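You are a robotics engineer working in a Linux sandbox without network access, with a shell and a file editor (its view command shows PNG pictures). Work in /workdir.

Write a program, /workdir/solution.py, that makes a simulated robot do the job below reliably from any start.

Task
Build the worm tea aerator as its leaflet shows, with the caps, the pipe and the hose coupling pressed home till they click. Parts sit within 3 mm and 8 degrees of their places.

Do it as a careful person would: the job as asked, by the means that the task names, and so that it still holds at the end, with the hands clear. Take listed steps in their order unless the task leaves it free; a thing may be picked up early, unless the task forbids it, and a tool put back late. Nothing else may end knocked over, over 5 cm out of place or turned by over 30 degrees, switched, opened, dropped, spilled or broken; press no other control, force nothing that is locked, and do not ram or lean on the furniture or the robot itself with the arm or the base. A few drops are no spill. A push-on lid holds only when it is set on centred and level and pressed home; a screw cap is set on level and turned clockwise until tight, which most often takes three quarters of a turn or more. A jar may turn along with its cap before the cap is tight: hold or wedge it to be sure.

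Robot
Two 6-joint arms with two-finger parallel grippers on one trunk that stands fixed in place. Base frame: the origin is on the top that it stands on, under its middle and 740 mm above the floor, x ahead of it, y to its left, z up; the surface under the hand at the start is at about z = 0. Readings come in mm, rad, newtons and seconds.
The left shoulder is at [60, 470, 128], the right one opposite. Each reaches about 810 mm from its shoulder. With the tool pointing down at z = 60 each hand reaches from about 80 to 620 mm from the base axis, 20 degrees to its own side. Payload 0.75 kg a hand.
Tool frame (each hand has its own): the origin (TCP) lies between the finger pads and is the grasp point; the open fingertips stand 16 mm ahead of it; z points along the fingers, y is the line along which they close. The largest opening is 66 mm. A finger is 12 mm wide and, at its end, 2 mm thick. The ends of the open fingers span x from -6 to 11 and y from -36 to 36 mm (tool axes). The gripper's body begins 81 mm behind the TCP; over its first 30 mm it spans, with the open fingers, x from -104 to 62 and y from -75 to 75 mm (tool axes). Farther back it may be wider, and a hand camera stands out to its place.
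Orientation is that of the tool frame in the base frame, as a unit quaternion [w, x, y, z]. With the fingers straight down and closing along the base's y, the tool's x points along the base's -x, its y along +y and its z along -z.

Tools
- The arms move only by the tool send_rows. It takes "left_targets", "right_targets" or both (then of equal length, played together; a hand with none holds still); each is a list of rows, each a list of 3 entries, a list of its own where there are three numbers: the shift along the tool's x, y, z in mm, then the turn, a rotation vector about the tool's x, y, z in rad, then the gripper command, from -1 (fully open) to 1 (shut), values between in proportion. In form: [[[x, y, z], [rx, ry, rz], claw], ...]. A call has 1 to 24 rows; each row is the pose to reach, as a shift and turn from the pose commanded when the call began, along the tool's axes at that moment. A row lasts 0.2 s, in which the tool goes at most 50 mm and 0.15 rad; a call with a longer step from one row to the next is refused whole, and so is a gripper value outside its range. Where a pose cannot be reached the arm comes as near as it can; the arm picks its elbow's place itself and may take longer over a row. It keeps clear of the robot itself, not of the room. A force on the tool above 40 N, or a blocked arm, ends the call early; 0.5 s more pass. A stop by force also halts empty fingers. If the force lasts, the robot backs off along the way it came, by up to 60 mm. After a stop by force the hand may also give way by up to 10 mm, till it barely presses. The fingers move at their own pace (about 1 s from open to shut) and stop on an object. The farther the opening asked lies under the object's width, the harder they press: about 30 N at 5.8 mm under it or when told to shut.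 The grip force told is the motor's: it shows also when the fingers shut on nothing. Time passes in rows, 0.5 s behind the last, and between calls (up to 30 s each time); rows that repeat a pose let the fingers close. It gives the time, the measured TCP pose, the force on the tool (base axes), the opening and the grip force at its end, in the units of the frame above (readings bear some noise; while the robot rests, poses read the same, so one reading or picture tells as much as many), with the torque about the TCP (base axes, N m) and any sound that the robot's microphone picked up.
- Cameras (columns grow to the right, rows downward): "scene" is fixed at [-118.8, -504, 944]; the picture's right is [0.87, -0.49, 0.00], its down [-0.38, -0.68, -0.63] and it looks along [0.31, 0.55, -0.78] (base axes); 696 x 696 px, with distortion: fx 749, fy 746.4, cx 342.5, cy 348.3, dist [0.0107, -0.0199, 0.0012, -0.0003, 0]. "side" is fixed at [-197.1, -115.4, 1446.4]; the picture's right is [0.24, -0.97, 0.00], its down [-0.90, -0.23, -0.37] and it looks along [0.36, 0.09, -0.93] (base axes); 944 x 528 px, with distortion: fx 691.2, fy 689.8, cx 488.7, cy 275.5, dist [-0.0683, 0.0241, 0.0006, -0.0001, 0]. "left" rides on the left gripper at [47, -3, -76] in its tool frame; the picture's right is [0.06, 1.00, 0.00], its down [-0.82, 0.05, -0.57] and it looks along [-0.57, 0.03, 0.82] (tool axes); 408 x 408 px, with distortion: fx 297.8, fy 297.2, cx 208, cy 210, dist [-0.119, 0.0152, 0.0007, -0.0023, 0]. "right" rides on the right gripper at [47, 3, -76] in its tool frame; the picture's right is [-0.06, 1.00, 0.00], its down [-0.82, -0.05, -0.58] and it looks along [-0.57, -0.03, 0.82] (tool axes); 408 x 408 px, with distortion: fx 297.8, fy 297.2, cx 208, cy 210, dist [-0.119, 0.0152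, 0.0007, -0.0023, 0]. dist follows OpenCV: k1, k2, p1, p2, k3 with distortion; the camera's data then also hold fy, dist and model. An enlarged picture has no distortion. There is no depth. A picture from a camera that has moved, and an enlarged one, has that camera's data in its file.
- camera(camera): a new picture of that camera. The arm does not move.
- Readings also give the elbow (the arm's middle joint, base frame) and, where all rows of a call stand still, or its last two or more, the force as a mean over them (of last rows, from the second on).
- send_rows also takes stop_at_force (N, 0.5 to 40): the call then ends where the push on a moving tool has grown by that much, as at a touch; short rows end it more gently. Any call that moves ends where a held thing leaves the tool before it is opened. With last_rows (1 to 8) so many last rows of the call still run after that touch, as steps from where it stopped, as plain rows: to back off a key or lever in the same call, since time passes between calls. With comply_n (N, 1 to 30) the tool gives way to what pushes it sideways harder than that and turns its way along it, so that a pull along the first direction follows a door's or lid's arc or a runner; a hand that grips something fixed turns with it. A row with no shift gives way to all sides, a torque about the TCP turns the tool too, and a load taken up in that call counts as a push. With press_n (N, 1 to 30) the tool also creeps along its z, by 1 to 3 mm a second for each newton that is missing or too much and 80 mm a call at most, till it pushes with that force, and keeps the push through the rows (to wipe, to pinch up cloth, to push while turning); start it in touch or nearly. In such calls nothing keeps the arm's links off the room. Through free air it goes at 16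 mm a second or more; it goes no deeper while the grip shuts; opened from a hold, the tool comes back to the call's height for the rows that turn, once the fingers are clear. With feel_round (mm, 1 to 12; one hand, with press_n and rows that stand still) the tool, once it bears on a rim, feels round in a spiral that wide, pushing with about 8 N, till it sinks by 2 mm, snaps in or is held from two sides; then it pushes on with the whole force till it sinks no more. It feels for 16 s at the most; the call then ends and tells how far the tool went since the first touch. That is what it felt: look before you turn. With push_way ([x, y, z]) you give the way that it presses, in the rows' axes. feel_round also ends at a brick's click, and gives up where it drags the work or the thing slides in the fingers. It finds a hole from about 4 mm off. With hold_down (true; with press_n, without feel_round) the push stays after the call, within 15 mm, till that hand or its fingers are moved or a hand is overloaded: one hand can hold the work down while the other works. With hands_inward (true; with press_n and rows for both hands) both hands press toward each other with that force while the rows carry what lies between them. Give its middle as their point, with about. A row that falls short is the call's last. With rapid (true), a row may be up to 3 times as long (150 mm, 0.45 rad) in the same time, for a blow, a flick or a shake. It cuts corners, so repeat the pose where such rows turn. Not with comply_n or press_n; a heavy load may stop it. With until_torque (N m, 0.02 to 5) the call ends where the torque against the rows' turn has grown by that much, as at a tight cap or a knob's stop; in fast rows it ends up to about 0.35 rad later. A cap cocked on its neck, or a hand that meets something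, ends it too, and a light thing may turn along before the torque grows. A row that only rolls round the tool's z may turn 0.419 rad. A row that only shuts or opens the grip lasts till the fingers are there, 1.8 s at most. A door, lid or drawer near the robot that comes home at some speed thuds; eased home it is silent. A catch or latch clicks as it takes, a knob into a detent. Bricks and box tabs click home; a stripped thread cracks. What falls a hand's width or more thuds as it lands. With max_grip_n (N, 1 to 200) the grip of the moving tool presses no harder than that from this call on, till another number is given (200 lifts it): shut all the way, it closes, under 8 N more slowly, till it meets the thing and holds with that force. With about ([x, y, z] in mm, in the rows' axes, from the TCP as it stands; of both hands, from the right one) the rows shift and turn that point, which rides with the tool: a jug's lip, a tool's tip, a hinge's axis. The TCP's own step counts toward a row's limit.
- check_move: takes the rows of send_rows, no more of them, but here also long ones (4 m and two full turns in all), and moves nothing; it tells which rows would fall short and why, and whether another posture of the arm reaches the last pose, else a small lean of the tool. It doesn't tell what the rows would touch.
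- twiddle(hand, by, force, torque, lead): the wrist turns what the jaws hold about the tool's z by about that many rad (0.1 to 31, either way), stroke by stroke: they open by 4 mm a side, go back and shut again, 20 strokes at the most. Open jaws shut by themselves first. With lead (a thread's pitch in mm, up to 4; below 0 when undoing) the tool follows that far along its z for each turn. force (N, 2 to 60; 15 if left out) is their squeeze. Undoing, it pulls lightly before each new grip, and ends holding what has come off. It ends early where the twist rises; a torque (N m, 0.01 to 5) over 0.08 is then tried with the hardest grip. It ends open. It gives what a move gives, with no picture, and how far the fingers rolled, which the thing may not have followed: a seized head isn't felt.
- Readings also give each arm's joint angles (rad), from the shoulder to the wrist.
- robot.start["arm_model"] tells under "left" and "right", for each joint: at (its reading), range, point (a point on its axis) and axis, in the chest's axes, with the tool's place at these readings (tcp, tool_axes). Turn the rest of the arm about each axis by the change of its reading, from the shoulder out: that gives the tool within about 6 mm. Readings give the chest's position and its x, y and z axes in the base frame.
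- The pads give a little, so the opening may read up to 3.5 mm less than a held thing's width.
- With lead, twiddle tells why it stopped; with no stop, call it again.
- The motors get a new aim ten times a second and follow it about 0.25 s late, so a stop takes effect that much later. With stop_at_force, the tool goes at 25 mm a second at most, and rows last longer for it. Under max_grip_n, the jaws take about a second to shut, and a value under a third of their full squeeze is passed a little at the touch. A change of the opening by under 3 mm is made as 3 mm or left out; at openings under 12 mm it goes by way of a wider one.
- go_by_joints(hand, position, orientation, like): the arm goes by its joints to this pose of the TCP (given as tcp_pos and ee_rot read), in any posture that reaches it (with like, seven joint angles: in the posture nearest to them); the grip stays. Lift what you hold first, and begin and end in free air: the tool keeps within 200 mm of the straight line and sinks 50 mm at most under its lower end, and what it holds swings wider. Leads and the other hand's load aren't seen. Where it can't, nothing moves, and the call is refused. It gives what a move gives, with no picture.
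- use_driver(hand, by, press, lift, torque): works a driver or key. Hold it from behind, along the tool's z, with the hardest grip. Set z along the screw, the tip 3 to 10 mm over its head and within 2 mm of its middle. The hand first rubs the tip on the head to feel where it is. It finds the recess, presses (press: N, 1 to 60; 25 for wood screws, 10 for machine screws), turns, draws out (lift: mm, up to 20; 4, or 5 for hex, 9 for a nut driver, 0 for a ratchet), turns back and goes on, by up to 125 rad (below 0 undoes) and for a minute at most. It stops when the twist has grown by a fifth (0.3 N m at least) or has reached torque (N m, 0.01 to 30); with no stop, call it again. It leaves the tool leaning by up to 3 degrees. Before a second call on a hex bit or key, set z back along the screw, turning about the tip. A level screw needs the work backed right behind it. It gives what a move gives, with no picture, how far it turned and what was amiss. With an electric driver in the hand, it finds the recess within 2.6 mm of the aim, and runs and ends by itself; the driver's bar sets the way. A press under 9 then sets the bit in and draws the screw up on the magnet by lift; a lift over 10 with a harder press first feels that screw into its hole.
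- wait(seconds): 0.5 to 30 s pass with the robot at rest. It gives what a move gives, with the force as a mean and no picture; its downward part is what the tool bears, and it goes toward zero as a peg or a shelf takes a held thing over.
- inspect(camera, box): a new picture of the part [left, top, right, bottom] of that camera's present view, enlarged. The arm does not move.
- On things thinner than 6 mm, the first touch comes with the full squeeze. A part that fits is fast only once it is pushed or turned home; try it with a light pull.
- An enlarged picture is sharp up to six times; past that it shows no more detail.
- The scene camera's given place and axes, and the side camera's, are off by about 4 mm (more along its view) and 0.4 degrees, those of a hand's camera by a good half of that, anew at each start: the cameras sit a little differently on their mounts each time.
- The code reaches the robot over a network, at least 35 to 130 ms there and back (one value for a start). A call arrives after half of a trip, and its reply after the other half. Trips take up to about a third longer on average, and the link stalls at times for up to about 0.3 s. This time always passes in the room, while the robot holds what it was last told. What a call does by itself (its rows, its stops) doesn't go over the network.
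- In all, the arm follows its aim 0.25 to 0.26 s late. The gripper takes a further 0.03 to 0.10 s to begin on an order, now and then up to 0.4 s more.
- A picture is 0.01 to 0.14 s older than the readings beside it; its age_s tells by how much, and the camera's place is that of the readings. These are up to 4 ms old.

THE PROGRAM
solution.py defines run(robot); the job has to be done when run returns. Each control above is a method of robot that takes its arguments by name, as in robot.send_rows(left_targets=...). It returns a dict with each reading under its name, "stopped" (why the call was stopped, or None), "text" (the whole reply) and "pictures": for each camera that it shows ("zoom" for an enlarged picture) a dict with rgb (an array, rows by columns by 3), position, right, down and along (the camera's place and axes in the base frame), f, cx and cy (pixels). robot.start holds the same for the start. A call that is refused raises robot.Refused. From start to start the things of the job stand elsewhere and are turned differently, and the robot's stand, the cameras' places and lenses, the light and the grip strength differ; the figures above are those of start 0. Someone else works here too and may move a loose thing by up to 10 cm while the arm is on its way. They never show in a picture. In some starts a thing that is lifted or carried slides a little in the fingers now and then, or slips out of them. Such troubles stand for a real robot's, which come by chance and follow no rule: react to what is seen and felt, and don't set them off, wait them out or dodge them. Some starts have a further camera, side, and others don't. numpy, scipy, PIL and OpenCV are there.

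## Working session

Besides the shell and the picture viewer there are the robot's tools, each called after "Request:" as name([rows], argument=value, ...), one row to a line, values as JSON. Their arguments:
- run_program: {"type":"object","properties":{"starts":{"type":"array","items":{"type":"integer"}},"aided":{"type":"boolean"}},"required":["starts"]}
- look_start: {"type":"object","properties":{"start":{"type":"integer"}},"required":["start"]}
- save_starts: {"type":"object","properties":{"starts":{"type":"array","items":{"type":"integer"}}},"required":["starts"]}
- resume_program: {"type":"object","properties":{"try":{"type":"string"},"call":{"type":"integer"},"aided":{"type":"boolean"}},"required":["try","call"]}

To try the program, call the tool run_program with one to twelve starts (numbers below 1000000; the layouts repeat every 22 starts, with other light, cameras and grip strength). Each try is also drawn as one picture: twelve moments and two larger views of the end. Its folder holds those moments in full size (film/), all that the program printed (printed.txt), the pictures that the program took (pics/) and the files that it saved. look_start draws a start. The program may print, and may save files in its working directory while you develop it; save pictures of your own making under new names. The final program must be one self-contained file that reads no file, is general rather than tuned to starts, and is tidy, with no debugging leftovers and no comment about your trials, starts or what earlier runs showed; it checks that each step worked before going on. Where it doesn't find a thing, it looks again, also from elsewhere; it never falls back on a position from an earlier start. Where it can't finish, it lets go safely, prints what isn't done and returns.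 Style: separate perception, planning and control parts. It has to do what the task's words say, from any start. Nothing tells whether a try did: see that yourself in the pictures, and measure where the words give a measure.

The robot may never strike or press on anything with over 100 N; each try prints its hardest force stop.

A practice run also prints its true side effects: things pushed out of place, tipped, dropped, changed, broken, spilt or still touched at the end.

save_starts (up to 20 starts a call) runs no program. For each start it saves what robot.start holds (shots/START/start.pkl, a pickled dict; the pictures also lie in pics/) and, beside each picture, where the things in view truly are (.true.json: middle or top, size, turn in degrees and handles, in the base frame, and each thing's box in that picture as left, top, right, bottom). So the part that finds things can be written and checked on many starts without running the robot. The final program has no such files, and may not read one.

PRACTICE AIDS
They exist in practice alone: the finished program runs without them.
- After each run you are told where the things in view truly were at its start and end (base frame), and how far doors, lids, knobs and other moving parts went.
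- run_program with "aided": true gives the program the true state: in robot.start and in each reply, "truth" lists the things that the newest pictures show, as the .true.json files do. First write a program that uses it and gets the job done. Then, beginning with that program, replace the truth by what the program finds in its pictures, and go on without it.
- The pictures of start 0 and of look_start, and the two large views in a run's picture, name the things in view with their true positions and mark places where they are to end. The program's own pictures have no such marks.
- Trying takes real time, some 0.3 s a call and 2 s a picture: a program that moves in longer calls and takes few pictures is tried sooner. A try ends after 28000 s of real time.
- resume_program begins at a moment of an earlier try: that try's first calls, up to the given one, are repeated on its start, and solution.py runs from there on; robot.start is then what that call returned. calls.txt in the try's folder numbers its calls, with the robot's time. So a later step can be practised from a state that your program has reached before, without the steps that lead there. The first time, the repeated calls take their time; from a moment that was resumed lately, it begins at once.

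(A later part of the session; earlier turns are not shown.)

```bash
cd /workdir && cat src/l_grasp.py src/d_parts.py
```

```text
from k_scene import *  # DEV

# ======================================================================================
# Planning: how to hold a part, take it and put it on
# ======================================================================================

PAD_MIDDLE = 2.0
FINGERTIPS = np.array([[6.5, 0, 15.7], [-2.0, 0, 15.7]])
LEANS = np.array([0, 10, 20, 30, 38, 45, 52, 59, -12, -24, -36]) * DEG
TURNING_LEANS = np.array([0, 20, 38, 45, 52, 70, 90, 110, 136, 141, -24, -38, -45, -70, -90, -110, -128, -134]) * DEG
RAISING_LEANS = np.array([38, 45, 52]) * DEG
HEADINGS = np.arange(-180, 180, 15) * DEG
LIFT, HOVER, RELEASE = 38.0, 22.0, 9.0
# Ways to vary a grip: its extra cost, how deep and how high it takes the part, and the room that the open fingers leave.
GRIP_VARIANTS = ((0, 3, 0, 13), (0.1, 9, 0, 13), (0.5, 9, 1.5, 13), (0.9, 9, 0, 8), (1.3, 9, 3, 13), (1.5, 9, 1.5, 8),
                 (1.6, 11, 0, 11))


def grip(kind, lean, depth, rise=0.0):
    """Tool pose in the part's frame: leaning against its axis, with the axis `depth` ahead of the TCP."""
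    axes, pad = tool_axes(0, lean), np.array([PAD_MIDDLE, 0, depth])
    tips = ((FINGERTIPS - pad) @ axes.T)[:, 2]
    height = np.clip(kind.grip_best, kind.grip_low + 1.5 - min(tips.min(), 0), kind.half - 1.5 - max(tips.max(), 0))
    return pose(axes, UP * (height + rise * np.sign(math.cos(lean))) - axes @ pad)


def lean_of(hold):
    return math.atan2(hold[0, 2], -hold[2, 2])


def lift_of(kind, frame):
    """The first move after the grip: the pipe is drawn out of its holder, all else goes straight up."""
    standing = kind is PIPE and abs(frame[2, 2]) > 0.9
    return frame[:3, 2] * np.sign(frame[2, 2]) * (LIFT + 20) if standing else UP * LIFT


def padded_hand(gap):
    """The hand's balls, with some room to spare around its body."""
    balls = hand_balls(gap)
    balls[:, 3] += np.clip(-balls[:, 2] / 25, 0, 3)
    return balls


def strain(arm, q):
    """How awkward a posture is: twisted, near a joint's end, near full stretch or near a singular place."""
    wrist = arm.kinematics.chain(q)[1][3] - arm.kinematics.shoulder
    return (0.35 * q[3] ** 2 + 0.08 * q[5] ** 2 + 2 * ramp(arm.kinematics.spare(q), 0.25, 0.06) + 1.5 * ramp(q[4], 0.6, 0.25)
            + 1.5 * ramp(norm(wrist), 570, 598) + 2 * ramp(norm(wrist[:2]), 130, 50))


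def cheapest(options, rest, limit=math.inf):
    """The best of (cost, option), under a limit, once `rest` has added its share; it returns (extra cost, plan) or None."""
    best = None
    for cost, option in sorted(options, key=lambda item: item[0]):
        if cost >= limit - 0.02:
            break
        found = rest(option)
        if found and cost + found[0] < limit:
            best = found[1]
            limit = best.cost = cost + found[0]
    return best


def remembered(function):
    """A function of a pose that works out each answer only once."""
    answers = {}

    def recall(frame):
        key = (frame * [50, 50, 50, 2]).round().astype(int).tobytes()
        if key not in answers:
            answers[key] = function(frame)
        return answers[key]
    return recall


class Plan:
    """A tool pose to reach, with what goes with it."""

    def __init__(self, arm, tool, **details):
        self.arm, self.tool, self.cost = arm, tool, 0.0
        self.__dict__.update(details)


class Planner:
    """Chooses grasps and ways of putting down that the arm can reach without touching anything else."""

    def __init__(self, scene, arms):
        self.scene, self.arms = scene, arms
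        self.parked_arms = {}
        for arm in arms:
            links = LINK_SHARES @ arm.kinematics.chain(arm.kinematics.posture(parked(arm)))[1][1:4]
            self.parked_arms[arm] = [Block(pose(None, middle), (radius, radius)) for middle, radius in zip(links, LINK_RADII)]
            self.parked_arms[arm].append(Block(parked(arm) @ pose(None, (-20, 0, -92)), (88, 78, 108)))

    def things(self, arm, without=None):
        """Obstacles for an arm: those of the scene, and the other arm, which is parked while this one works."""
        return self.scene.things(without) + self.parked_arms[self.arms[arm is self.arms[0]]]

    def way(self, arm, tool, held=None):
        """Postures that lead to a tool pose, with a part in the hand or none."""
        goal = None if tool is None else arm.kinematics.posture(tool, margin=0.03, spare=3.0, bent=0.15)
        for margin in () if goal is None else (14.0, 7.0, 3.0):
            found = route(arm, goal, self.load(arm, held), self.scene.floors() + self.things(arm), margin)
            if found:
                return found
        raise NoWay('no clear way')

    def viewpoint(self, arm, point, distance=185.0, spare=25.0, held=None, avoid=()):
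        """A clear tool pose with a slanting view of the point, from another side than the poses to `avoid`."""
        blocks, options = self.things(arm), []
        balls = self.load(arm, held)
        for extra, swerve, lean in itertools.product((0, 45, 100), np.arange(-180, 180, 30) * DEG, (-10, 5, 20, 35)):
            tool = viewing_pose(arm, point, distance + extra, bearing(arm, point) + swerve, lean * DEG, 0.4 if held else 0.18)
            q = arm.kinematics.posture(tool)
            if q is not None:
                again = sum(3 * ramp(norm(difference(tool, other)[3:]), 1.0, 0.3) for other in avoid)
                options.append((strain(arm, q) + extra / 70 + ((lean - 8) / 25) ** 2 + again, (tool, q)))

        def rest_of(option):
            tool, q = option
            if room_along(arm, [q], balls, blocks + self.scene.floors())[0] < 16:
                return None
            eye = carry(tool, arm.mount[:3, 3])
            sight = point + unit(eye - point) * np.arange(spare + 12, norm(eye - point), 8)[:, None]
            return 2 * ramp(clearance(sight[None], np.zeros(len(sight)), blocks)[0], 12, 0), Plan(arm, tool)
        plan = cheapest(options, rest_of)
        return plan and plan.tool

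    @staticmethod
    def load(arm, held):
        """The balls that ride on the tool."""
        if not held:
            return hand_balls(arm.gap)
        return np.r_[hand_balls(arm.gap), np.c_[carry(held.frame, held.kind.balls[:, :3]), held.kind.balls[:, 3]]]

    @staticmethod
    def postures(arm, tools):
        """Postures for tool poses, as far as each is in reach and near the one before."""
        found = []
        for tool in tools:
            q = arm.kinematics.posture(tool)
            if q is None or found and np.abs(q - found[-1]).max() > 0.8:
                break
            found.append(q)
        return found

    def taking(self, arm, part, use, leans, near=None, without=None, limit=math.inf):
        """The best grasp of a part. `use(grip)` plans what is done with it next; `near` is a posture to stay close to."""
        kind, rest, use = part.kind, self.scene.resting(part), remembered(use)
        floors, own = self.scene.floors(), Part(kind, rest).blocks()
        things = [block for block in self.things(arm, without or part) if block not in ROBOT_BODY]
        toward = -UP if abs(rest[2, 2]) < 0.999 else level(bearing(arm, part.middle))
        frames = [framed(rest[:3, 3], side * rest[:3, 2], toward) @ pose(turn_z(heading))
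                  for side in ((1, -1) if kind.either_way else (1,)) for heading in HEADINGS]
        options = []
        for lean in leans:
            hold = grip(kind, lean, 9)
            for frame in frames:
                tool = frame @ hold
                q = arm.kinematics.posture(tool) if tool[2, 2] < -0.5 and abs(tool[2, 1]) < 0.5 else None
                if q is not None and use(hold):
                    cost = strain(arm, q) + 4 * tool[2, 1] ** 2 + (0 if near is None else min(sweep(arm, q, near) / 200, 0.7))
                    cost += sum(1.5 * ramp(norm(difference(tool, other)[3:]), 0.7, 0.2) for other in part.tried_grasps)
                    options.append((cost + use(hold).cost, (frame, lean)))

        def rest_of(option):
            frame, lean = option
            for extra, depth, rise, spare in GRIP_VARIANTS:
                hold = grip(kind, lean, depth, rise)
                if depth < 6 and (kind.grip_high - kind.grip_low < 30 or not use(hold)):
                    continue
                tool, opening = frame @ hold, min(kind.width + spare, WIDE_OPEN)
                back = unit(0.25 * UP - tool[:3, 2])
                way = self.postures(arm, [shifted(tool, back * d) for d in np.linspace(0, kind.stand_off, 5)])
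                lifted = self.postures(arm, [tool, shifted(tool, lift_of(kind, frame))])
                if len(way) < 5 or len(lifted) < 2:
                    return None
                hand = padded_hand(opening)
                if room_along(arm, way[:1], hand, floors)[0] < 0.7:
                    continue
                room = room_along(arm, way + lifted[1:], hand, things).min()
                if room < -12:
                    return None
                if room < 1.5 or room_along(arm, way, hand, own).min() < 0.5:
                    continue
                from_body = room_along(arm, way + lifted[1:], hand, ROBOT_BODY).min()
                if from_body < -9 or from_body < 12 and not arm.clears_body([lifted[1], way[-1], way[0]], opening):
                    return None
                plan = Plan(arm, tool, part=part, grip=hold, rest=rest, opening=opening, back=back, lean=lean)
                return extra + 1.5 * ramp(room, 8, 1.5) + 3 * ramp(from_body, 12, -9), plan
            return None
        return cheapest(options, rest_of, limit)

    def putting(self, arm, kind, hold, target, travel=0.0, presses=False, without=None, near=None, rating=None):
        """The best way to bring a part, held with the tool at `hold` in its frame, down onto a target pose.

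        The part may be turned about the vertical, at the cost of `rating(pose)`. It slides `travel` mm from the first
        touch; where the hand cannot follow so far, it is let go `drop` mm early."""
        floors, things = self.scene.floors(), self.things(arm, without)
        above = max(travel + HOVER, (kind.depth(-target[:3, 2]) - (target[:3, :3] @ hold[:3, 3])[2]) + 28)
        heights = np.linspace(above, 0, int(above / 7) + 2)
        most = 0.0 if presses else max(travel - 22, 0.0)
        hand = padded_hand(min(kind.width + RELEASE, WIDE_OPEN))
        options = []
        for heading in HEADINGS + bearing(arm, target[:3, 3]):
            frame = pose(turn_z(heading) @ target[:3, :3], target[:3, 3])
            tool = frame @ hold
            q = arm.kinematics.posture(shifted(tool, UP * above)) if tool[2, 2] < -0.48 else None
            if q is not None:
                give = np.abs(arm.yielding(q, carry(inverse(hold), kind.mouth), -UP * (30 if presses else 10)))
                cost = strain(arm, q) + 12 * (give[3] + give[5]) + (0 if near is None else min(sweep(arm, q, near) / 100, 1.5))
                options.append((cost, tool))

        def rest_of(tool):
            way = self.postures(arm, [shifted(tool, UP * h) for h in heights])
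            room = room_along(arm, way, hand, things)
            free = (room > 1.0) & (room_along(arm, way, hand, floors) > 0.7)
            count = int(np.argmin(np.r_[free, False]))
            if not count or heights[count - 1] > most:
                return None
            while count > 1 and room[count - 1] < 3 and heights[count - 2] <= most and heights[count - 1] > 0:
                count -= 1
            drop = heights[count - 1]
            extra = drop / 25 + ramp(room[:count].min(), 4, 1) + (rating(tool @ inverse(hold)) if rating else 0)
            return extra < math.inf and (extra, Plan(arm, tool, drop=drop, above=above))
        return cheapest(options, rest_of)

    def seating(self, arm, seat, hold, without=None, near=None):
        """The best way onto a seat; grips that hide the part's mouth or tip it out of the picture cost more."""
        awkward = 0.7 * ((lean_of(hold) - seat.kind.lean) / seat.kind.lean_spread) ** 2
        plan = awkward < 4 and self.putting(arm, seat.kind, hold, pose(None, carry(self.scene.base, seat.frame[:3, 3])),
                                            seat.travel, seat.clicks, without, near)
        if plan:
            plan.cost += awkward
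        return plan

    def free_spots(self, arm, kind, near, without=None):
        """Bare places of the bench with room around and above them and within easy reach, the handiest first."""
        points = Grid(20.0, (80, 480), (-540, 541)).points(0).reshape(-1, 3)
        blocks = self.things(arm, without) + self.scene.floors()[1:]
        room = clearance(points[:, None] + UP * 6, np.zeros(1), blocks, enough=kind.radius + 70) - kind.radius
        headroom = clearance(points[:, None] + UP * 110, np.zeros(1), self.things(arm, without), enough=150.0)
        reach = norm((points - arm.kinematics.shoulder)[:, :2], axis=1)
        cost = (3 * ramp(room, 65, 12) ** 2 + 2 * ramp(headroom, 150, 60) + ((reach - 370) / 150) ** 2
                + norm((points - near)[:, :2], axis=1) / 400)
        cost[(room < 12) | ~self.scene.on_bench(points)] = math.inf
        found = []
        while cost.min() < math.inf and len(found) < 3:
            found.append(points[np.argmin(cost)])
            cost[norm(points - found[-1], axis=1) < 70] = math.inf
        return found

    def shelving(self, arm, kind, near, without=None):
        """A function that plans how to set a held part down near a point: upright, or else lying and easy to take."""
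        spots = self.free_spots(arm, kind, near, without)
        seat = min((seat for seats in STEPS for seat in seats if seat.kind is kind), key=lambda seat: seat in self.scene.built)

        def standing(hold, spot, posture=None):
            return self.putting(arm, kind, hold, pose(None, spot + UP * kind.half), without=without, near=posture)

        @remembered
        def onward(hold):
            """What follows when the part is taken from lying: the pipe is stood up, all else goes on its seat."""
            return standing(hold, spots[0]) if kind is PIPE else self.seating(arm, seat, hold, without)

        @remembered
        def handiness(frame):
            around = self.things(arm, without) + self.scene.floors()[1:]
            if clearance(carry(frame, kind.balls[None, :, :3]), kind.balls[:, 3], around)[0] < 5:
                return math.inf
            plan = self.taking(arm, Part(kind, frame), onward, RAISING_LEANS, without=without)
            return 0.5 + plan.cost if plan else math.inf

        def plan_for(hold, posture=None):
            lean, plans = lean_of(hold), []
            for spot in spots:
                if abs(lean) < 62 * DEG:
                    plans.append(standing(hold, spot, posture))
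                if 28 * DEG < abs(lean) < 152 * DEG and not any(plans):
                    lying = framed(spot + UP * kind.radius, EX, -UP * np.sign(lean))
                    plans.append(self.putting(arm, kind, hold, lying, without=without, near=posture, rating=handiness))
            return min(filter(None, plans), key=lambda plan: plan.cost + 0.15 * plans.index(plan), default=None)
        return plan_for

    def best_taking(self, parts, use, leans, chosen):
        """The best grasp of any of the parts, by the arm `chosen` or by either.

        Parts on the deck go first, and those that have given trouble last."""
        best, limit = None, math.inf
        pairs = [(norm((part.middle - arm.kinematics.shoulder)[:2]), arm, part) for part in parts for arm in self.arms]
        for reach, arm, part in sorted(pairs, key=lambda pair: abs(pair[0] - 350)):
            if chosen in (None, arm) and reach < 760:
                handicap = part.failures - 5 * (self.scene.ground(part.middle) == DECK)
                plan = self.taking(arm, part, use(arm, part), leans, chosen and chosen.q, limit=limit - handicap)
                if plan:
                    best, limit = plan, plan.cost + handicap
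        return best

    def direct(self, parts, seat, chosen=None):
        """The best grasp from which one of the parts can go straight onto the seat."""
        return self.best_taking(parts, lambda arm, part: lambda hold: self.seating(arm, seat, hold, part), LEANS, chosen)

    def staging(self, parts, chosen=None):
        """The best grasp with which one of the parts can be set down elsewhere, more handily."""
        return self.best_taking(parts, lambda arm, part: self.shelving(arm, part.kind, part.middle, part), TURNING_LEANS, chosen)

    def thumbing(self, seat, height, busy):
        """The best way to set the fingertips on a part that stands `height` above its seat; the `busy` arm is preferred.

        A part that does not click is then pushed down by `depth`, as far as the hand can follow it."""
        point, hand = carry(self.scene.base, seat.pressed_at + UP * height), hand_balls(seat.gap)
        travel = 0.0 if seat.clicks else height
        depths = np.r_[-HOVER - seat.top + seat.pressed_at[2], np.linspace(0, travel, int(travel / 7) + 2)]
        options = []
        for arm, lean, heading in itertools.product(self.arms, (0, 12, 24, 36), HEADINGS):
            axes, tip = tool_axes(heading, lean * DEG), FINGERTIPS[0] if lean else FINGERTIPS.mean(0)
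            tool = pose(axes, point - axes @ tip)
            q = arm.kinematics.posture(shifted(tool, -UP * depths[0]))
            if q is not None:
                options.append((strain(arm, q) + lean / 30 + 0.5 * (arm is not busy), Plan(arm, tool, tip=tip)))

        def rest_of(plan):
            way = self.postures(plan.arm, [shifted(plan.tool, -UP * depth) for depth in depths])
            free = room_along(plan.arm, way, hand, self.things(plan.arm, seat)) > 0.5
            count = int(np.argmin(np.r_[free, False]))
            plan.depth = depths[count - 1]
            return count > 1 and plan.depth >= min(travel, 10) and ((travel - plan.depth) / 40, plan)
        return cheapest(options, rest_of)
from c_fit import *  # DEV

# ======================================================================================
# The kit: each part's frame has its origin in the middle and z up as it is built in
# ======================================================================================


def ring(inner, outer, height):
    return [(inner, 0), (outer, 0), (outer, height), (inner, height)]


class Kind:
    """A kind of part. `band` is the stretch of its side that the fingers may hold: radius, lowest, best and highest z.

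    `lean` is the tool's lean against its axis at which the camera sees it go on best, and the spread of that."""

    def __init__(self, name, paint, profile, band, either_way=False, squeeze=4.5, lean=(25, 30)):
        profile = np.array(profile, float)
        self.name, self.paint, self.either_way = name, paint, either_way
        self.squeeze, (self.lean, self.lean_spread) = squeeze, np.array(lean) * DEG
        self.radius, self.half = profile[:, 0].max(), profile[:, 1].max() / 2
        self.profile = profile - [0, self.half]
        self.shape = self.held_shape = Shape((0, 0, paint, self.profile))
        self.width = 2.0 * band[0]
        self.grip_low, self.grip_best, self.grip_high = np.array(band[1:]) - self.half
        self.size = math.hypot(self.radius, self.half)
        self.mouth = -UP * self.half
        self.stand_off = max(42.0, self.half - self.grip_best + 10)         # from where the fingers begin to straddle it
        self.balls = np.array([(*((self.radius - 2) * level(k * math.pi / 4) + UP * z), 2.5) for k in range(8)
                               for z in np.linspace(2 - self.half, self.half - 2, int(self.half / 9) + 2)])

    def corners(self, frame, spare=0.0):
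        """Points around both ends of the part."""
        return carry(frame, [(self.radius + spare) * level(k * math.pi / 3) + UP * end * (self.half + spare)
                             for k in range(6) for end in (-1, 1)])

    def depth(self, axis):
        """How far the part reaches below its middle when its z points along the axis."""
        return np.max(self.profile[:, 0] * math.hypot(axis[0], axis[1]) - self.profile[:, 1] * axis[2])


GASKET = Kind('gasket', 'black', ring(5.6, 16, 12), (16, 0, 6, 12), either_way=True, squeeze=3.8)
GASKET.held_shape = Squashed(GASKET.shape, (1.02, 0.96, 1))
STONE = Kind('stone', 'blue', ring(5.55, 14.5, 45), (14.5, 0, 27, 45), either_way=True)
CAP = Kind('cap', 'orange', [(0, 10), (5.35, 10), (5.35, 0), (12, 0), (12, 14), (9, 17), (0, 17)],
           (12, 0, 7.5, 14), squeeze=10)
PIPE = Kind('pipe', 'white', [(0, 0), (6.5, 0), (8, 2.5), (8, 162.5), (6.5, 165), (0, 165)],
            (8, 40, 122, 160), either_way=True, squeeze=10, lean=(5, 15))
COLLAR = Kind('collar', 'red', ring(8.7, 15, 22), (15, 0, 12, 22), either_way=True)
BASKET = Kind('basket', 'steel', [(8.6, 0), (27.9, 0), (27.9, 3.5), (27.1, 6), (27.1, 68), (28, 70.5), (28, 80),
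                                  (24.3, 80), (24.3, 4), (11.55, 4), (11.55, 76), (8.6, 76)], (27.1, 8, 21, 66), lean=(20, 16))
BASKET_WALL = np.array([(1.5, -1), (3, -1), (6, 1), (7, 1), (69, 1), (70.5, 1), (72.5, -1), (74, -1), (77, -1)])   # z, mesh or band
LID = Kind('lid', 'green', [(8.7, 0), (28.5, 0), (28.5, 5), (15, 5), (15, 20), (8.7, 20)], (15, 5, 13, 20))
COUPLING = Kind('coupling', 'brass', [(0, 14), (8.35, 14), (8.35, 0), (13, 0), (13, 20), (4.8, 23), (5.4, 30), (5.4, 38),
                                      (4.6, 43), (0, 43)], (13, 0, 10, 20), squeeze=10)

DECK_RADIUS, DECK, POST_TOP, SOCKET_TOP, PIPE_TOP = 98.0, 26.5, 93.5, 44.5, 191.5
POSTS = [70.7 * level(k * math.pi / 2) for k in range(4)]


class Seat:
    """A part's place on the base: the height of its underside there, and where it first meets its post or socket.

    To press on the part from above, the fingertips stand `gap` apart; `bearing` is their height over its underside."""

    def __init__(self, kind, place, bottom, entry, gap, bearing=None, clicks=False):
        self.kind, self.travel, self.gap, self.clicks = kind, entry - bottom, gap, clicks
        self.frame = pose(None, place + UP * (bottom + kind.half))
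        self.top = bottom + 2 * kind.half
        self.pressed_at = place + UP * (bottom + bearing if bearing else self.top)

    def solid(self, height=0.0):
        return (*self.frame[:2, 3], self.kind.paint, self.kind.profile + [0, self.frame[2, 3] + height])


STEPS = [[Seat(GASKET, post, DECK, POST_TOP, gap=15) for post in POSTS],
         [Seat(STONE, post, DECK + 12, POST_TOP, gap=15) for post in POSTS],
         [Seat(CAP, post, DECK + 57, POST_TOP, gap=5, clicks=True) for post in POSTS],
         [Seat(PIPE, 0 * UP, DECK, SOCKET_TOP, gap=0, clicks=True)],
         [Seat(COLLAR, 0 * UP, SOCKET_TOP, PIPE_TOP, gap=21)],
         [Seat(BASKET, 0 * UP, SOCKET_TOP + 22, PIPE_TOP, gap=49)],
         [Seat(LID, 0 * UP, SOCKET_TOP + 102, PIPE_TOP, gap=21)],
         [Seat(COUPLING, 0 * UP, PIPE_TOP - 14, PIPE_TOP, gap=17, bearing=21, clicks=True)]]


def base_shape(built, proud=None, height=0.0):
    """The socket, what shows of the posts, and the parts on their seats; the `proud` one stands `height` above it."""
    solids = [(0, 0, 'grey', np.array(ring(8.35, 16, SOCKET_TOP - DECK)) + [0, DECK])]
    for x, y, _ in POSTS:
        foot = max([DECK] + [seat.top for seat in built if np.allclose(seat.frame[:2, 3], (x, y))])
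        if foot < POST_TOP:
            solids.append((x, y, 'brass', [(0, foot), (5, foot), (5, POST_TOP - 2.75), (3.5, POST_TOP), (0, POST_TOP)]))
    return Shape(*solids, *[seat.solid(height * (seat is proud)) for seat in built])
```

```bash
cd /workdir && grep -n "rubber\|mesh\|\.bare\|bare" src/[a-n]_*.py | cut -c1-190; sed -n 685,692p solution.py; for n in 627 972 1508 1565 1589 1685 1774 1778 1779 1883 2210; do sed -n ${n}p solution.py; done; grep -n "wrap" src/*.py
```

```text
src/b_shapes.py:108:        if name in ('mesh', 'rubber') and name not in self.paints:
src/b_shapes.py:116:    def rubber(self):
src/b_shapes.py:124:    def mesh(self):
src/b_shapes.py:125:        """How much each pixel looks like fine, colourless wire mesh."""
src/c_fit.py:8:def without_mesh(view, shape, frame):
src/c_fit.py:9:    """The view as it suits a fit: the holes of a wire mesh are filled in."""
src/c_fit.py:47:        self.bare = np.zeros(self.count, bool)
src/c_fit.py:92:        views = [without_mesh(view, shape, frame) for view in views]
src/c_fit.py:116:    view = without_mesh(view, shape, frame).reduced(2.0 / view.scale(place))
src/c_fit.py:120:    shifts, found = np.stack(np.meshgrid(steps, steps), -1).reshape(-1, 1, 2), []
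src/d_parts.py:52:BASKET_WALL = np.array([(1.5, -1), (3, -1), (6, 1), (7, 1), (69, 1), (70.5, 1), (72.5, -1), (74, -1), (77, -1)])   # z, mesh or band
src/g_calibrate.py:26:    """The base's pose anywhere before the robot: four posts on a square, bare or with parts on them."""
src/g_calibrate.py:30:    x, y = np.meshgrid(np.arange(40, 620, step), np.arange(-340, 340, step), indexing='ij')
src/i_furniture.py:76:        self.x, self.y = np.meshgrid(np.arange(*x, step), np.arange(*y, step), indexing='ij')
src/j_spot.py:20:        return view.paint('rubber')
src/j_spot.py:21:    return view.paint('mesh' if kind is BASKET else kind.paint)
src/j_spot.py:75:    """How well the basket's mesh and its plain bands, narrow below and wide above, show where this pose has them."""
src/k_scene.py:134:        grid = np.stack(np.meshgrid(np.arange(4, view.width, 8), np.arange(4, view.height, 8)), -1)
src/k_scene.py:195:        """Does the picture show the part's place bare?"""
src/m_hand.py:170:        """Put the held part on a bare place of the bench; returns it."""
            half = np.c_[points, np.tile(np.r_[unit(np.subtract(end, start)), normal], (count, 1))]
            found += [half, half * np.tile([1, -1, 1], 3)]
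        self.found = np.concatenate(found)

    def edges(self, eye, spacing):
        count = len(self.found)
        return self.found[:, :3], self.found[:, 3:6], self.found[:, 6:], np.ones(count, bool), np.zeros(count, int)

BASKET_WALL = np.array([(1.5, -1), (3, -1), (6, 1), (7, 1), (69, 1), (70.5, 1), (72.5, -1), (74, -1), (77, -1)])   # z, mesh or band
            reply = self.robot.check_move(**self.targets([shifted(aim, 3 * way) for aim, way in zip(aims, inward)], claw_for(gap)))
    fits = [polish(view, BASKET, refine(view, BASKET, guess, others, 1.5, 0.08), others, 4.0, loyalty=0.015) for guess in guesses]
    pale = (free & (light > 1.12 * around) & (light > 0.9 * np.median(light[free])) & (view.paint('grey') > 0.3)).astype(np.uint8)
    total = sum(np.sqrt(edge(side, z) * edge(-side, z)) for z in np.arange(10, top, 15)) + 2 * edge(away, top) + edge(-away, top)
        found = ROBOT_BODY + [leaflet_block(leaflet) for leaflet in self.leaflets] + [column(*pot[:2], 44, 70) for pot in self.pots]
        known = min((part for part in self.parts(kind) if part not in seen and apart(part) < kind.size + 6), key=apart, default=None)
        fits = [identify(view, patch, ground, self.neighbours(point, known), known and known.frame, thorough) for ground in grounds]
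        fits = [fit for fit, ground in zip(fits, grounds) if fit and (self.ground(fit.frame[:3, 3]) == DECK) == (ground == DECK)]
        fits += [refine(view, PIPE, guess, self.neighbours(guess[:3, 3]), 4.0, tilt=0.05) for guess in standing_pipes(view, places)]
        return self.best_taking(parts, lambda arm, part: self.shelving(arm, part.kind, part.middle, part), TURNING_LEANS, chosen)
src/a_geometry.py:106:def wrap(angle):
```

```bash
cd /workdir && cat ed.py; cat src/devtrace.py; cat st.py; cat tr.sh
```

```text
def path(f): return '/workdir/src/'+f+('' if f.endswith('.py') else '.py')
def sub(f,a,b,n=1):
    s=open(path(f)).read(); assert s.count(a)>=1,(f,a)
    assert n==0 or s.count(a)==n,(f,a,s.count(a))
    open(path(f),'w').write(s.replace(a,b))
def between(f,a,b,new):
    """replace from the start of a up to (not including) b; b=None -> end of file"""
    s=open(path(f)).read(); assert s.count(a)==1,(f,a,s.count(a)); i=s.index(a)
    j=len(s) if b is None else s.index(b,i+len(a))
    open(path(f),'w').write(s[:i]+new+s[j:])
import pickle,time,numpy as np
np.set_printoptions(precision=2,suppress=True,linewidth=170)
LOG=dict(views=[],moves=[],calls=[],notes=[]); NOW=[0.0]; T0=time.time()
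import json,os
DEV=json.load(open('/workdir/tmp/dev.json')) if os.path.exists('/workdir/tmp/dev.json') else {}
KNOWN=('stops so far','left_','right_','time_s','chest','left joints','right joints')
def note(*a):
    s=' '.join(('%.2f'%x if isinstance(x,(float,np.floating)) else str(x)) for x in a)
    open('trace.txt','a').write('%6.1f c%d v%d %s\n'%(NOW[0],len(LOG['calls'])+len(LOG['views']),len(LOG['views'])-1,s))
def trace(arm,name,reply):
    NOW[0]=reply.get('time_s',0)
    LOG['calls'].append(dict(side=arm.side,t=NOW[0],read_q=arm.read_q,force=arm.force,gap=arm.gap,squeeze=arm.squeeze,torque=np.array(reply[arm.side+'_ft_torque']),truth=reply.get('truth')))
    extra=[l for l in reply['text'].split('\n') if not l.startswith(KNOWN)]
    if extra: note('   [%s %s] %s'%(arm.side,name,' | '.join(extra)))
def trace_move(arm,start,last,going,free):
    LOG['moves'].append(dict(side=arm.side,t=NOW[0],start=start,goal=last,q=arm.q,going=going,free=free,trim=arm.lag_trim.copy(),lags=arm.lags(last)))
def trace_view(view,reply):
    pic={k:v for k,v in list(reply['pictures'].values())[0].items() if k!='rgb'}
    view.index=len(LOG['views'])
    LOG['views'].append(dict(side=view.arm.side,pic=pic,bench=view.bench_colour,read_q=view.read_q,gap=view.gap,frame=view.frame,tool=view.tool,truth=reply.get('truth'),marks=[],t=NOW[0]))
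def mark(view,name,frame,*rest):
    if hasattr(view,'index') and LOG['views']: LOG['views'][view.index]['marks'].append((name,frame,*[[(x,y,p,pr) for (x,y,pr),p in zip(r.solids,r.paints)] if hasattr(r,'solids') else r for r in rest]))
def dump(**k):
    pickle.dump(dict(LOG,**k),open('log.pkl','wb'))
import cProfile,pstats
PROF=cProfile.Profile(time.process_time) if DEV.get('profile') else None
import traceback
MINE=dict(DEV,**DEV.get(os.getcwd().split('start')[-1],{}))
def note_trouble(e):
    note('TROUBLE',type(e).__name__,e)
    if not any(c.__name__=='Trouble' for c in type(e).__mro__): note('CRASH',traceback.format_exc())
def dev_start(job):
    """faults: [what, kind, nth, value]; drop = open the fingers part way through the carry, base = false belief, weak = no push"""
    if PROF: PROF.enable()
    H,F,G=job.hands,[list(f) for f in MINE.get('faults',[])],job.hands.take.__func__.__globals__
    def due(what):
        for f in F:
            if f[0]==what and H.held and H.held.kind.name==f[1] and sum(s.kind is H.held.kind for s in job.scene.built)==f[2]:
                F.remove(f); note('FAULT',f); return f
    travel,press=H.travel,H.press
    def travel2(tool):
        f=due('base')
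        if f: job.scene.base=G['nudged'](job.scene.base,np.array(f[3],float)); tool=G['shifted'](tool,np.array(f[3][:3],float))
        f=due('drop')
        if f:
            arm=H.arm; way=[arm.q]+H.planner.way(arm,tool,H.held); L=np.r_[0,np.cumsum([G['sweep'](arm,a,b) for a,b in zip(way,way[1:])])]
            q=np.array([np.interp(f[3]*L[-1],L,c) for c in np.array(way).T])
            arm.follow([w for w,l in zip(way[1:],L[1:]) if l<f[3]*L[-1]]+[q]); claw=arm.claw; note('FAULT drop at',arm.tool[:3,3])
            arm.set_gap(H.held.kind.width+12); arm.send([arm.commanded]*3); arm.claw=claw; arm.send([arm.commanded]); arm.commanded=arm.read_tool if 0 else arm.commanded
            raise G['Slip']('injected')
        travel(tool)
    H.travel=travel2
    H.press=lambda tool,point: False if due('weak') else press(tool,point)
def dev_end(job):
    if PROF: PROF.disable(); PROF.dump_stats('prof.out')
    note('END cpu %.0f real %.0f'%(time.process_time(),time.time()-T0))
    dump(arms={a.side: (a.errors, a.mount_error, a.told_mount) for a in job.arms})
def dev_prepare(robot):
    for side in ('left','right'):
        if side not in robot.start['pictures']:
            r=robot.camera(camera=side); robot.start['pictures'][side]=r['pictures'][side]
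    if 'left_joint angles' not in robot.start: robot.start.update({k:v for k,v in robot.wait(seconds=0.5).items() if k!='pictures'})
"""st.py run : statistics from traces"""
import sys,re,glob,numpy as np,collections
np.set_printoptions(precision=2,suppress=True,linewidth=170)
def nums(s): return [float(x) for x in re.findall(r'-?\d+\.?\d*(?:e-?\d+)?',s)]
S=collections.defaultdict(list)
for f in sorted(sum([glob.glob('runs/%s_start*/trace.txt'%r) for r in sys.argv[1:]],[])):
    k=None; first=True
    for l in open(f):
        w=l.split(); body=' '.join(w[3:]); n=nums(body)
        if w[3]=='take': k=w[4]; first=True; tries=0
        if w[3]=='held':
            S[k,'held1' if first else 'held2'].append(n[:1]+n[2:]); first=False
            if np.linalg.norm(n[2:5])>2.6 or np.linalg.norm(n[5:8])>4.5 or n[0]<.5: print(f[5:17],w[0],w[2],k,body)
        if w[3]=='sunk': S[k,'sunk'].append(n[:3]); tries+=1; S[k,'first ok'].append([n[2]<-4.5]) if tries==1 else 0
        if w[3]=='down': S[k,'down'].append([n[1],n[2],n[3]-n[0]])
        if w[3]=='check': S[k,'check'].append([n[0],n[5]])
        if w[3]=='grasp': S[k,'miss'].append(n[:3]) if abs(n[2])<10 else 0
for (k,t),v in sorted(S.items(),key=lambda x:(x[0][1],x[0][0])):
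    v=np.array(v,float); print(t,k,len(v),'mean',v.mean(0),'sd',v.std(0), 'min %.2f'%v[:,0].min() if t in('check','held1','held2') else '')
#!/bin/bash
# tr.sh run_start [from_time] : condensed trace
grep -E "survey|take|staging|set down|done|TROUBLE|heard|searched|pushed" runs/$1/trace.txt | sed 's/  */ /g' | awk -v t=${2:-0} '$1>=t' | cut -c1-${3:-130}
```

```bash
cd /workdir && sed -n 95,145p src/b_shapes.py; sed -n 25,85p src/c_fit.py; cat src/j_spot.py | sed -n 60,201p
```

```text
        return unit(np.c_[flat, np.ones(len(flat))]) @ self.frame[:3, :3].T

    def at_height(self, pixels, z):
        rays = self.rays(pixels)
        return self.eye + rays * ((z - self.eye[2]) / np.minimum(rays[:, 2:], -1e-3))

    def shows(self, points, border=2.0):
        px = self.pixels(points)
        return ((self.local(points)[..., 2] > 10) & (px[..., 0] > border) & (px[..., 1] > border)
                & (px[..., 0] < self.width - 1 - border) & (px[..., 1] < self.height - 1 - border))

    def paint(self, name):
        """How much each pixel looks like a material, from 0 to 1."""
        if name in ('mesh', 'rubber') and name not in self.paints:
            self.paints[name] = getattr(self, name)()
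        if name not in self.paints:
            logs = np.log(self.tone + 4)
            warm, cool = logs[..., 0] - logs[..., 1], logs[..., 2] - logs[..., 1]
            self.paints[name] = PAINTS[name](warm, cool, self.tone.max(2)).astype(np.float32)
        return self.paints[name]

    def rubber(self):
        """How much each pixel looks like a small black thing, and not like a shadow."""
        light = self.tone.max(2)
        size = int(45 * self.focal[0] / max(self.eye[2], 60.0)) | 1
        around = np.where(self.covered > 0.3, np.float32(100), light)
        around = cv2.morphologyEx(around, cv2.MORPH_CLOSE, np.ones((size, size), np.uint8))
        return self.paint('black') * ramp(light / (around + 1), 0.85, 0.68).astype(np.float32)

    def mesh(self):
        """How much each pixel looks like fine, colourless wire mesh."""
        grey = np.log(self.rgb.astype(np.float32).mean(2) + 15)
        detail = np.abs(cv2.GaussianBlur(grey, (0, 0), 0.6) - cv2.GaussianBlur(grey, (0, 0), 1.6))
        detail = cv2.medianBlur(np.clip(detail * 4000, 0, 255).astype(np.uint8), 11)
        usual = np.percentile(detail[::4, ::4], 20)
        return ramp(detail - usual, 20, 50).astype(np.float32) * ramp(cv2.blur(self.paint('steel'), (9, 9)), 0.4, 0.8)

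    def scale(self, point):
        """Pixels to the millimetre at a point."""
        return self.focal[0] / max(self.local(point)[2], 10.0)


def sample(image, pixels):
    pixels = np.asarray(pixels, np.float32)
    return cv2.remap(image, pixels[..., 0], pixels[..., 1], cv2.INTER_LINEAR, borderMode=cv2.BORDER_REPLICATE)


class Shape:
    """Turned solids with parallel axes: (x, y, paint, profile), the (radius, z) profile going out, up and in."""

    def __init__(self, *solids):
            keep &= sample(view.covered, px[None])[0] < 0.5
        for other, place in others:
            back = inverse(place)
            keep &= ~other.blocks(carry(back, world), carry(back, view.eye), slack=-0.6)
        self.view, self.count = view, int(keep.sum())
        self.points, self.outline, self.solid, px = points[keep], outline[keep], solid[keep], px[keep]
        if not self.count:
            return
        world = world[keep]
        along = unit(view.pixels(world + 0.1 * tangents[keep] @ frame[:3, :3].T) - px)
        across = np.c_[along[:, 1], -along[:, 0]]
        outward = view.pixels(world + 0.1 * normals[keep] @ frame[:3, :3].T) - px
        self.across = across * np.where((across * outward).sum(1) < 0, -1, 1)[:, None]
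        step = max(0.5, span / 12)
        gap = math.ceil(2.5 / step)
        offsets = np.arange(-math.ceil(span / step) - gap, math.ceil(span / step) + gap + 1) * step
        line = px[:, None] + self.across[:, None] * offsets[:, None]
        tone = sum(sample(view.tone, line + along[:, None] * k) for k in (-1.5, 0, 1.5)) / 3
        half = math.ceil(1 / step)
        change = norm(np.roll(tone, -half, 1) - np.roll(tone, half, 1), axis=2)[:, gap:-gap]
        contrast = change / (tone.mean(2)[:, gap:-gap] + 40)
        merit = contrast / (contrast + 0.08)
        self.bare = np.zeros(self.count, bool)
        for name in set(shape.paints):
            rows = np.array([paint == name for paint in shape.paints])[self.solid]
            if rows.any():
                paint = sample(view.paint(name), line[rows])
                inside, outside = paint[:, :-2 * gap], paint[:, 2 * gap:]
                if name == 'black':
                    light = tone[rows].max(2) + 5
                    outside = outside * ramp(light[:, 2 * gap:] / light[:, :-2 * gap], 1.45, 1.1)
                fits = np.where(self.outline[rows, None], (0.1 + 0.9 * inside) * (1 - 0.85 * outside),
                                0.1 + 0.5 * np.maximum(inside, outside))
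                merit[rows] *= 0.15 + 0.6 * inside if name in NEUTRAL else fits
        merit *= sample(view.covered, line)[:, gap:-gap] < 0.5
        offsets = offsets[gap:-gap]
        peak = (change[:, 1:-1] >= change[:, :-2]) & (change[:, 1:-1] > change[:, 2:])
        best = np.argmax(peak * merit[:, 1:-1] * np.exp(-(offsets[1:-1] / span) ** 2), 1) + 1
        row = np.arange(self.count)
        a, b, c = change[row, best - 1], change[row, best], change[row, best + 1]
        self.offset = offsets[best] + step * np.clip(0.5 * (a - c) / np.minimum(a - 2 * b + c, -1e-6), -1, 1)
        self.offset += OUTLINE_BLUR * self.outline
        self.merit = merit[row, best] * peak[row, best - 1]
        self.found = px + self.across * self.offset[:, None]

    def equations(self, frame, tolerance):
        """Weighted normal equations for a nudge of the frame."""
        view = self.view
        world = carry(frame, self.points)
        miss = ((self.found - view.pixels(world)) * self.across).sum(1)
        local = view.local(world)
        pull = self.across * view.focal / local[:, 2:]
        pull = np.c_[pull, -(pull * local[:, :2]).sum(1) / local[:, 2]] @ view.frame[:3, :3].T
        slopes = np.c_[pull, np.cross(world - frame[:3, 3], pull)]
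        weight = self.merit ** 2 / (1 + (miss / tolerance) ** 2) ** 2
        return slopes.T @ (slopes * weight[:, None]), slopes.T @ (miss * weight)

    def support(self, tolerance=1.2):
        return np.minimum(self.merit / 0.35, 1) * np.exp(-(self.offset / tolerance) ** 2)


            moments = cv2.moments(self.outline(frame), True)
            if moments['m00']:
                pixel = pixel + self.middle - np.array([moments['m10'], moments['m01']]) / moments['m00']
        return axis_pose(self.view.at_height(pixel, z)[0], axis)


def refine(view, kind, frame, others, slack=4.0, tilt=0.3):
    """Fit a part from a guess that may be `slack` mm off."""
    first = float(np.clip(slack * view.scale(frame[:3, 3]), 4, 24))
    spans = [span for span in (first, 0.7 * first, 0.45 * first, 0.25 * first) if span > 3.2] + [3, 2]
    belief = (frame, firmness([2 * slack, 2 * slack, slack], tilt))
    return Fit([view], kind.shape, frame, spans, belief, others)


def banding(view, frame):
    """How well the basket's mesh and its plain bands, narrow below and wide above, show where this pose has them."""
    angle = np.arange(0, 2 * math.pi, 0.016)
    radial = np.c_[np.cos(angle), np.sin(angle), 0 * angle]
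    points = 27.5 * radial + UP * (BASKET_WALL[:, :1, None] - BASKET.half)
    px = view.pixels(carry(frame, points))
    shown = (unit(carry(inverse(frame), view.eye) - points) * radial).sum(-1) > 0.3
    shown &= view.shows(carry(frame, points)) & (sample(view.covered, px) < 0.5)
    shown &= np.roll(shown, 4, 1) & np.roll(shown, -4, 1)
    light = np.log(sample(view.tone, px).mean(-1) + 15)
    ripple = np.abs(2 * light - np.roll(light, 4, 1) - np.roll(light, -4, 1))
    rough = ramp((ripple * shown).sum(1) / (shown.sum(1) + 1), 0.06, 0.12)
    return np.mean((shown.sum(1) > 15) * (2 * rough - 1) * BASKET_WALL[:, 1])


def basket_score(view, fit):
    return fit.score + 0.25 * banding(view, fit.frame)


def polish(view, kind, fit, others, reach=6.0, loyalty=0.0):
    """The basket's rings lie so close that a fit may rest on the wrong ones: try shifted fits, at `loyalty` a mm."""
    start = fit.frame
    for _ in range(2 if kind is BASKET else 0):
        fits = [refine(view, kind, frame, others, 1.5, 0.1) for frame in alignments(view, kind.shape, fit.frame, reach, others)]
        fit = max([fit] + fits, key=lambda fit: basket_score(view, fit) - loyalty * norm(fit.frame[:3, 3] - start[:3, 3]))
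    return fit


def fit_basket(view, frame, others):
    """The basket's best fit near a pose; unless it stands upright, its ends may have been mistaken for each other."""
    guesses = [frame] + [axis_pose(frame[:3, 3], -frame[:3, 2])] * int(frame[2, 2] < 0.7)
    fits = [polish(view, BASKET, refine(view, BASKET, guess, others, 1.5, 0.08), others, 4.0, loyalty=0.015) for guess in guesses]
    return max(fits, key=lambda fit: basket_score(view, fit))


def identify(view, patch, ground, others, known=None, thorough=False):
    """The pose that best explains a patch of the (coarse) view: its fit, with `overlap` and `merit` added."""
    kind = patch.kind

    def judged(guess, likely):
        fit = refine(patch.view, kind, guess, others)
        if view is not patch.view:
            fit = refine(view, kind, fit.frame, others, slack=1.2, tilt=0.1)
        if kind is BASKET and likely:
            fits = [polish(view, kind, start, others) for start in (fit, refine(view, kind, guess, others, 1.5, 0.03))]
            fit = max(fits, key=lambda fit: fit.score)
        fit.overlap = patch.overlap(fit.frame)
        afloat = max(abs(fit.frame[2, 3] - kind.depth(fit.frame[:3, 2]) - ground) - 9, 0)
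        fit.merit = fit.score + 0.5 * fit.overlap - 0.02 * afloat
        return fit

    fits = [] if known is None else [judged(known, True)]
    if fits and fits[0].score > 0.75 and fits[0].overlap > 0.8 and not thorough:
        return fits[0]
    guesses = [patch.guess(axis, ground) for axis in resting_axes(kind)]
    usual = [abs(guess[2, 2]) < 0.01 if kind is COUPLING else abs(guess[2, 2]) > 0.99 for guess in guesses]
    overlaps = np.array([patch.overlap(guess) for guess in guesses]) + 0.1 * np.array(usual)
    if overlaps.max() < 0.5 and not fits:
        return None
    tried = []
    for index in np.argsort(-overlaps):
        if (thorough or len(tried) < 6) and all(guesses[index][:3, 2] @ axis < 0.97 for axis in tried):
            fits.append(judged(guesses[index], index == 0))
            tried.append(guesses[index][:3, 2])
    most = max(fit.count for fit in fits) + 1
    best = max(fits, key=lambda fit: fit.merit - fit.score + (fit.support - 0.35 * fit.count) / most)
    return max(best, judged(best.frame, True), key=lambda fit: fit.merit) if kind in (BASKET, COUPLING) else best


def seeds(view, kind, free, scale):
    """Pixels amid patches of the kind's colour that are about as large as the part, the best first."""
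    size = kind.radius * scale
    mask = filled(free & (colour_layer(view, kind) > 0.45))
    width = cv2.distanceTransform(cv2.copyMakeBorder(mask, 1, 1, 1, 1, cv2.BORDER_CONSTANT), cv2.DIST_L2, 3)[1:-1, 1:-1]
    least = 0.5 * min(kind.radius, kind.half + 4) * scale
    wide = cv2.dilate((width > 1.9 * size).astype(np.uint8), np.ones((int(5 * size) | 1,) * 2, np.uint8))
    width, found = cv2.GaussianBlur(width * (1 - wide), (0, 0), 1.5), []
    while width.max() > least and len(found) < 8:
        row, column = np.unravel_index(np.argmax(width), width.shape)
        found.append(np.array([column, row]))
        cv2.circle(width, (int(column), int(row)), int(1.3 * size), 0, -1)
    return found


def fallen_pipes(view, free, scale, ground):
    """Guesses at a lying pipe, one from each end of each long, pale bar among the free pixels."""
    light = view.tone.min(2)
    around = cv2.morphologyEx(light, cv2.MORPH_OPEN, cv2.getStructuringElement(cv2.MORPH_ELLIPSE, (int(26 * scale) | 1,) * 2))
    pale = (free & (light > 1.12 * around) & (light > 0.9 * np.median(light[free])) & (view.paint('grey') > 0.3)).astype(np.uint8)
    pale = cv2.morphologyEx(pale, cv2.MORPH_OPEN, np.ones((max(int(4 * scale), 2),) * 2, np.uint8))
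    for contour in cv2.findContours(pale, cv2.RETR_EXTERNAL, cv2.CHAIN_APPROX_NONE)[0]:
        corners = cv2.boxPoints(cv2.minAreaRect(contour))
        corners = np.roll(corners, int(norm(corners[0] - corners[1]) > norm(corners[1] - corners[2])), 0)
        ends = view.at_height([corners[:2].mean(0), corners[2:].mean(0)], 20.0)
        ends = [view.at_height(view.pixels(end), ground(end) + PIPE.radius)[0] for end in ends]
        if 70 < norm(ends[0] - ends[1]) < 200 and norm(corners[0] - corners[1]) < 28 * scale:
            for end, other in (ends, ends[::-1]):
                yield axis_pose(end + unit(other - end) * PIPE.half, other - end)


def standing_pipes(view, places):
    """Guesses at an upright pipe: the places on the ground above which both its sides and its top show best."""
    away = unit((places - view.eye) * [1, 1, 0])
    side = np.cross(UP, away)

    def edge(out, z):
        px = [view.pixels(places + UP * z + out * (PIPE.radius + step))[None] for step in (-1.5, 1.5)]
        inner, outer = (sample(view.tone, pixels)[0] for pixels in px)
        contrast = norm(inner - outer, axis=-1) / (inner.mean(-1) + 40)
        shown = view.shows(places + UP * z) * (sample(view.covered, px[0])[0] < 0.5)
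        return shown * contrast / (contrast + 0.08) * sample(view.paint('white'), px[0])[0]
    top = 2 * PIPE.half - 2
    total = sum(np.sqrt(edge(side, z) * edge(-side, z)) for z in np.arange(10, top, 15)) + 2 * edge(away, top) + edge(-away, top)
    for _ in range(6):
        place = places[np.argmax(total)]
        total[norm(places - place, axis=1) < 12] = 0
        yield pose(None, place + UP * PIPE.half)


def fit_pipe(view, frame, others):
    """The pipe's best fit near a pose, from which it may have been shifted a little or tipped about its foot."""
    fit = refine(view, PIPE, frame, others, 4.0, tilt=0.08)
    if fit.even_score > 0.75:
        return fit
    foot = carry(frame, PIPE.mouth)
    axes = [unit(frame[:3, 2] + 0.06 * frame[:3, :3] @ level(k * math.pi / 3)) for k in range(6)]
    guesses = [axis_pose(foot + axis * PIPE.half, axis) for axis in axes] + alignments(view, PIPE.shape, frame, 12, others)
    return max([fit] + [refine(view, PIPE, guess, others, 4.0, tilt=0.08) for guess in guesses], key=lambda fit: fit.even_score)
```

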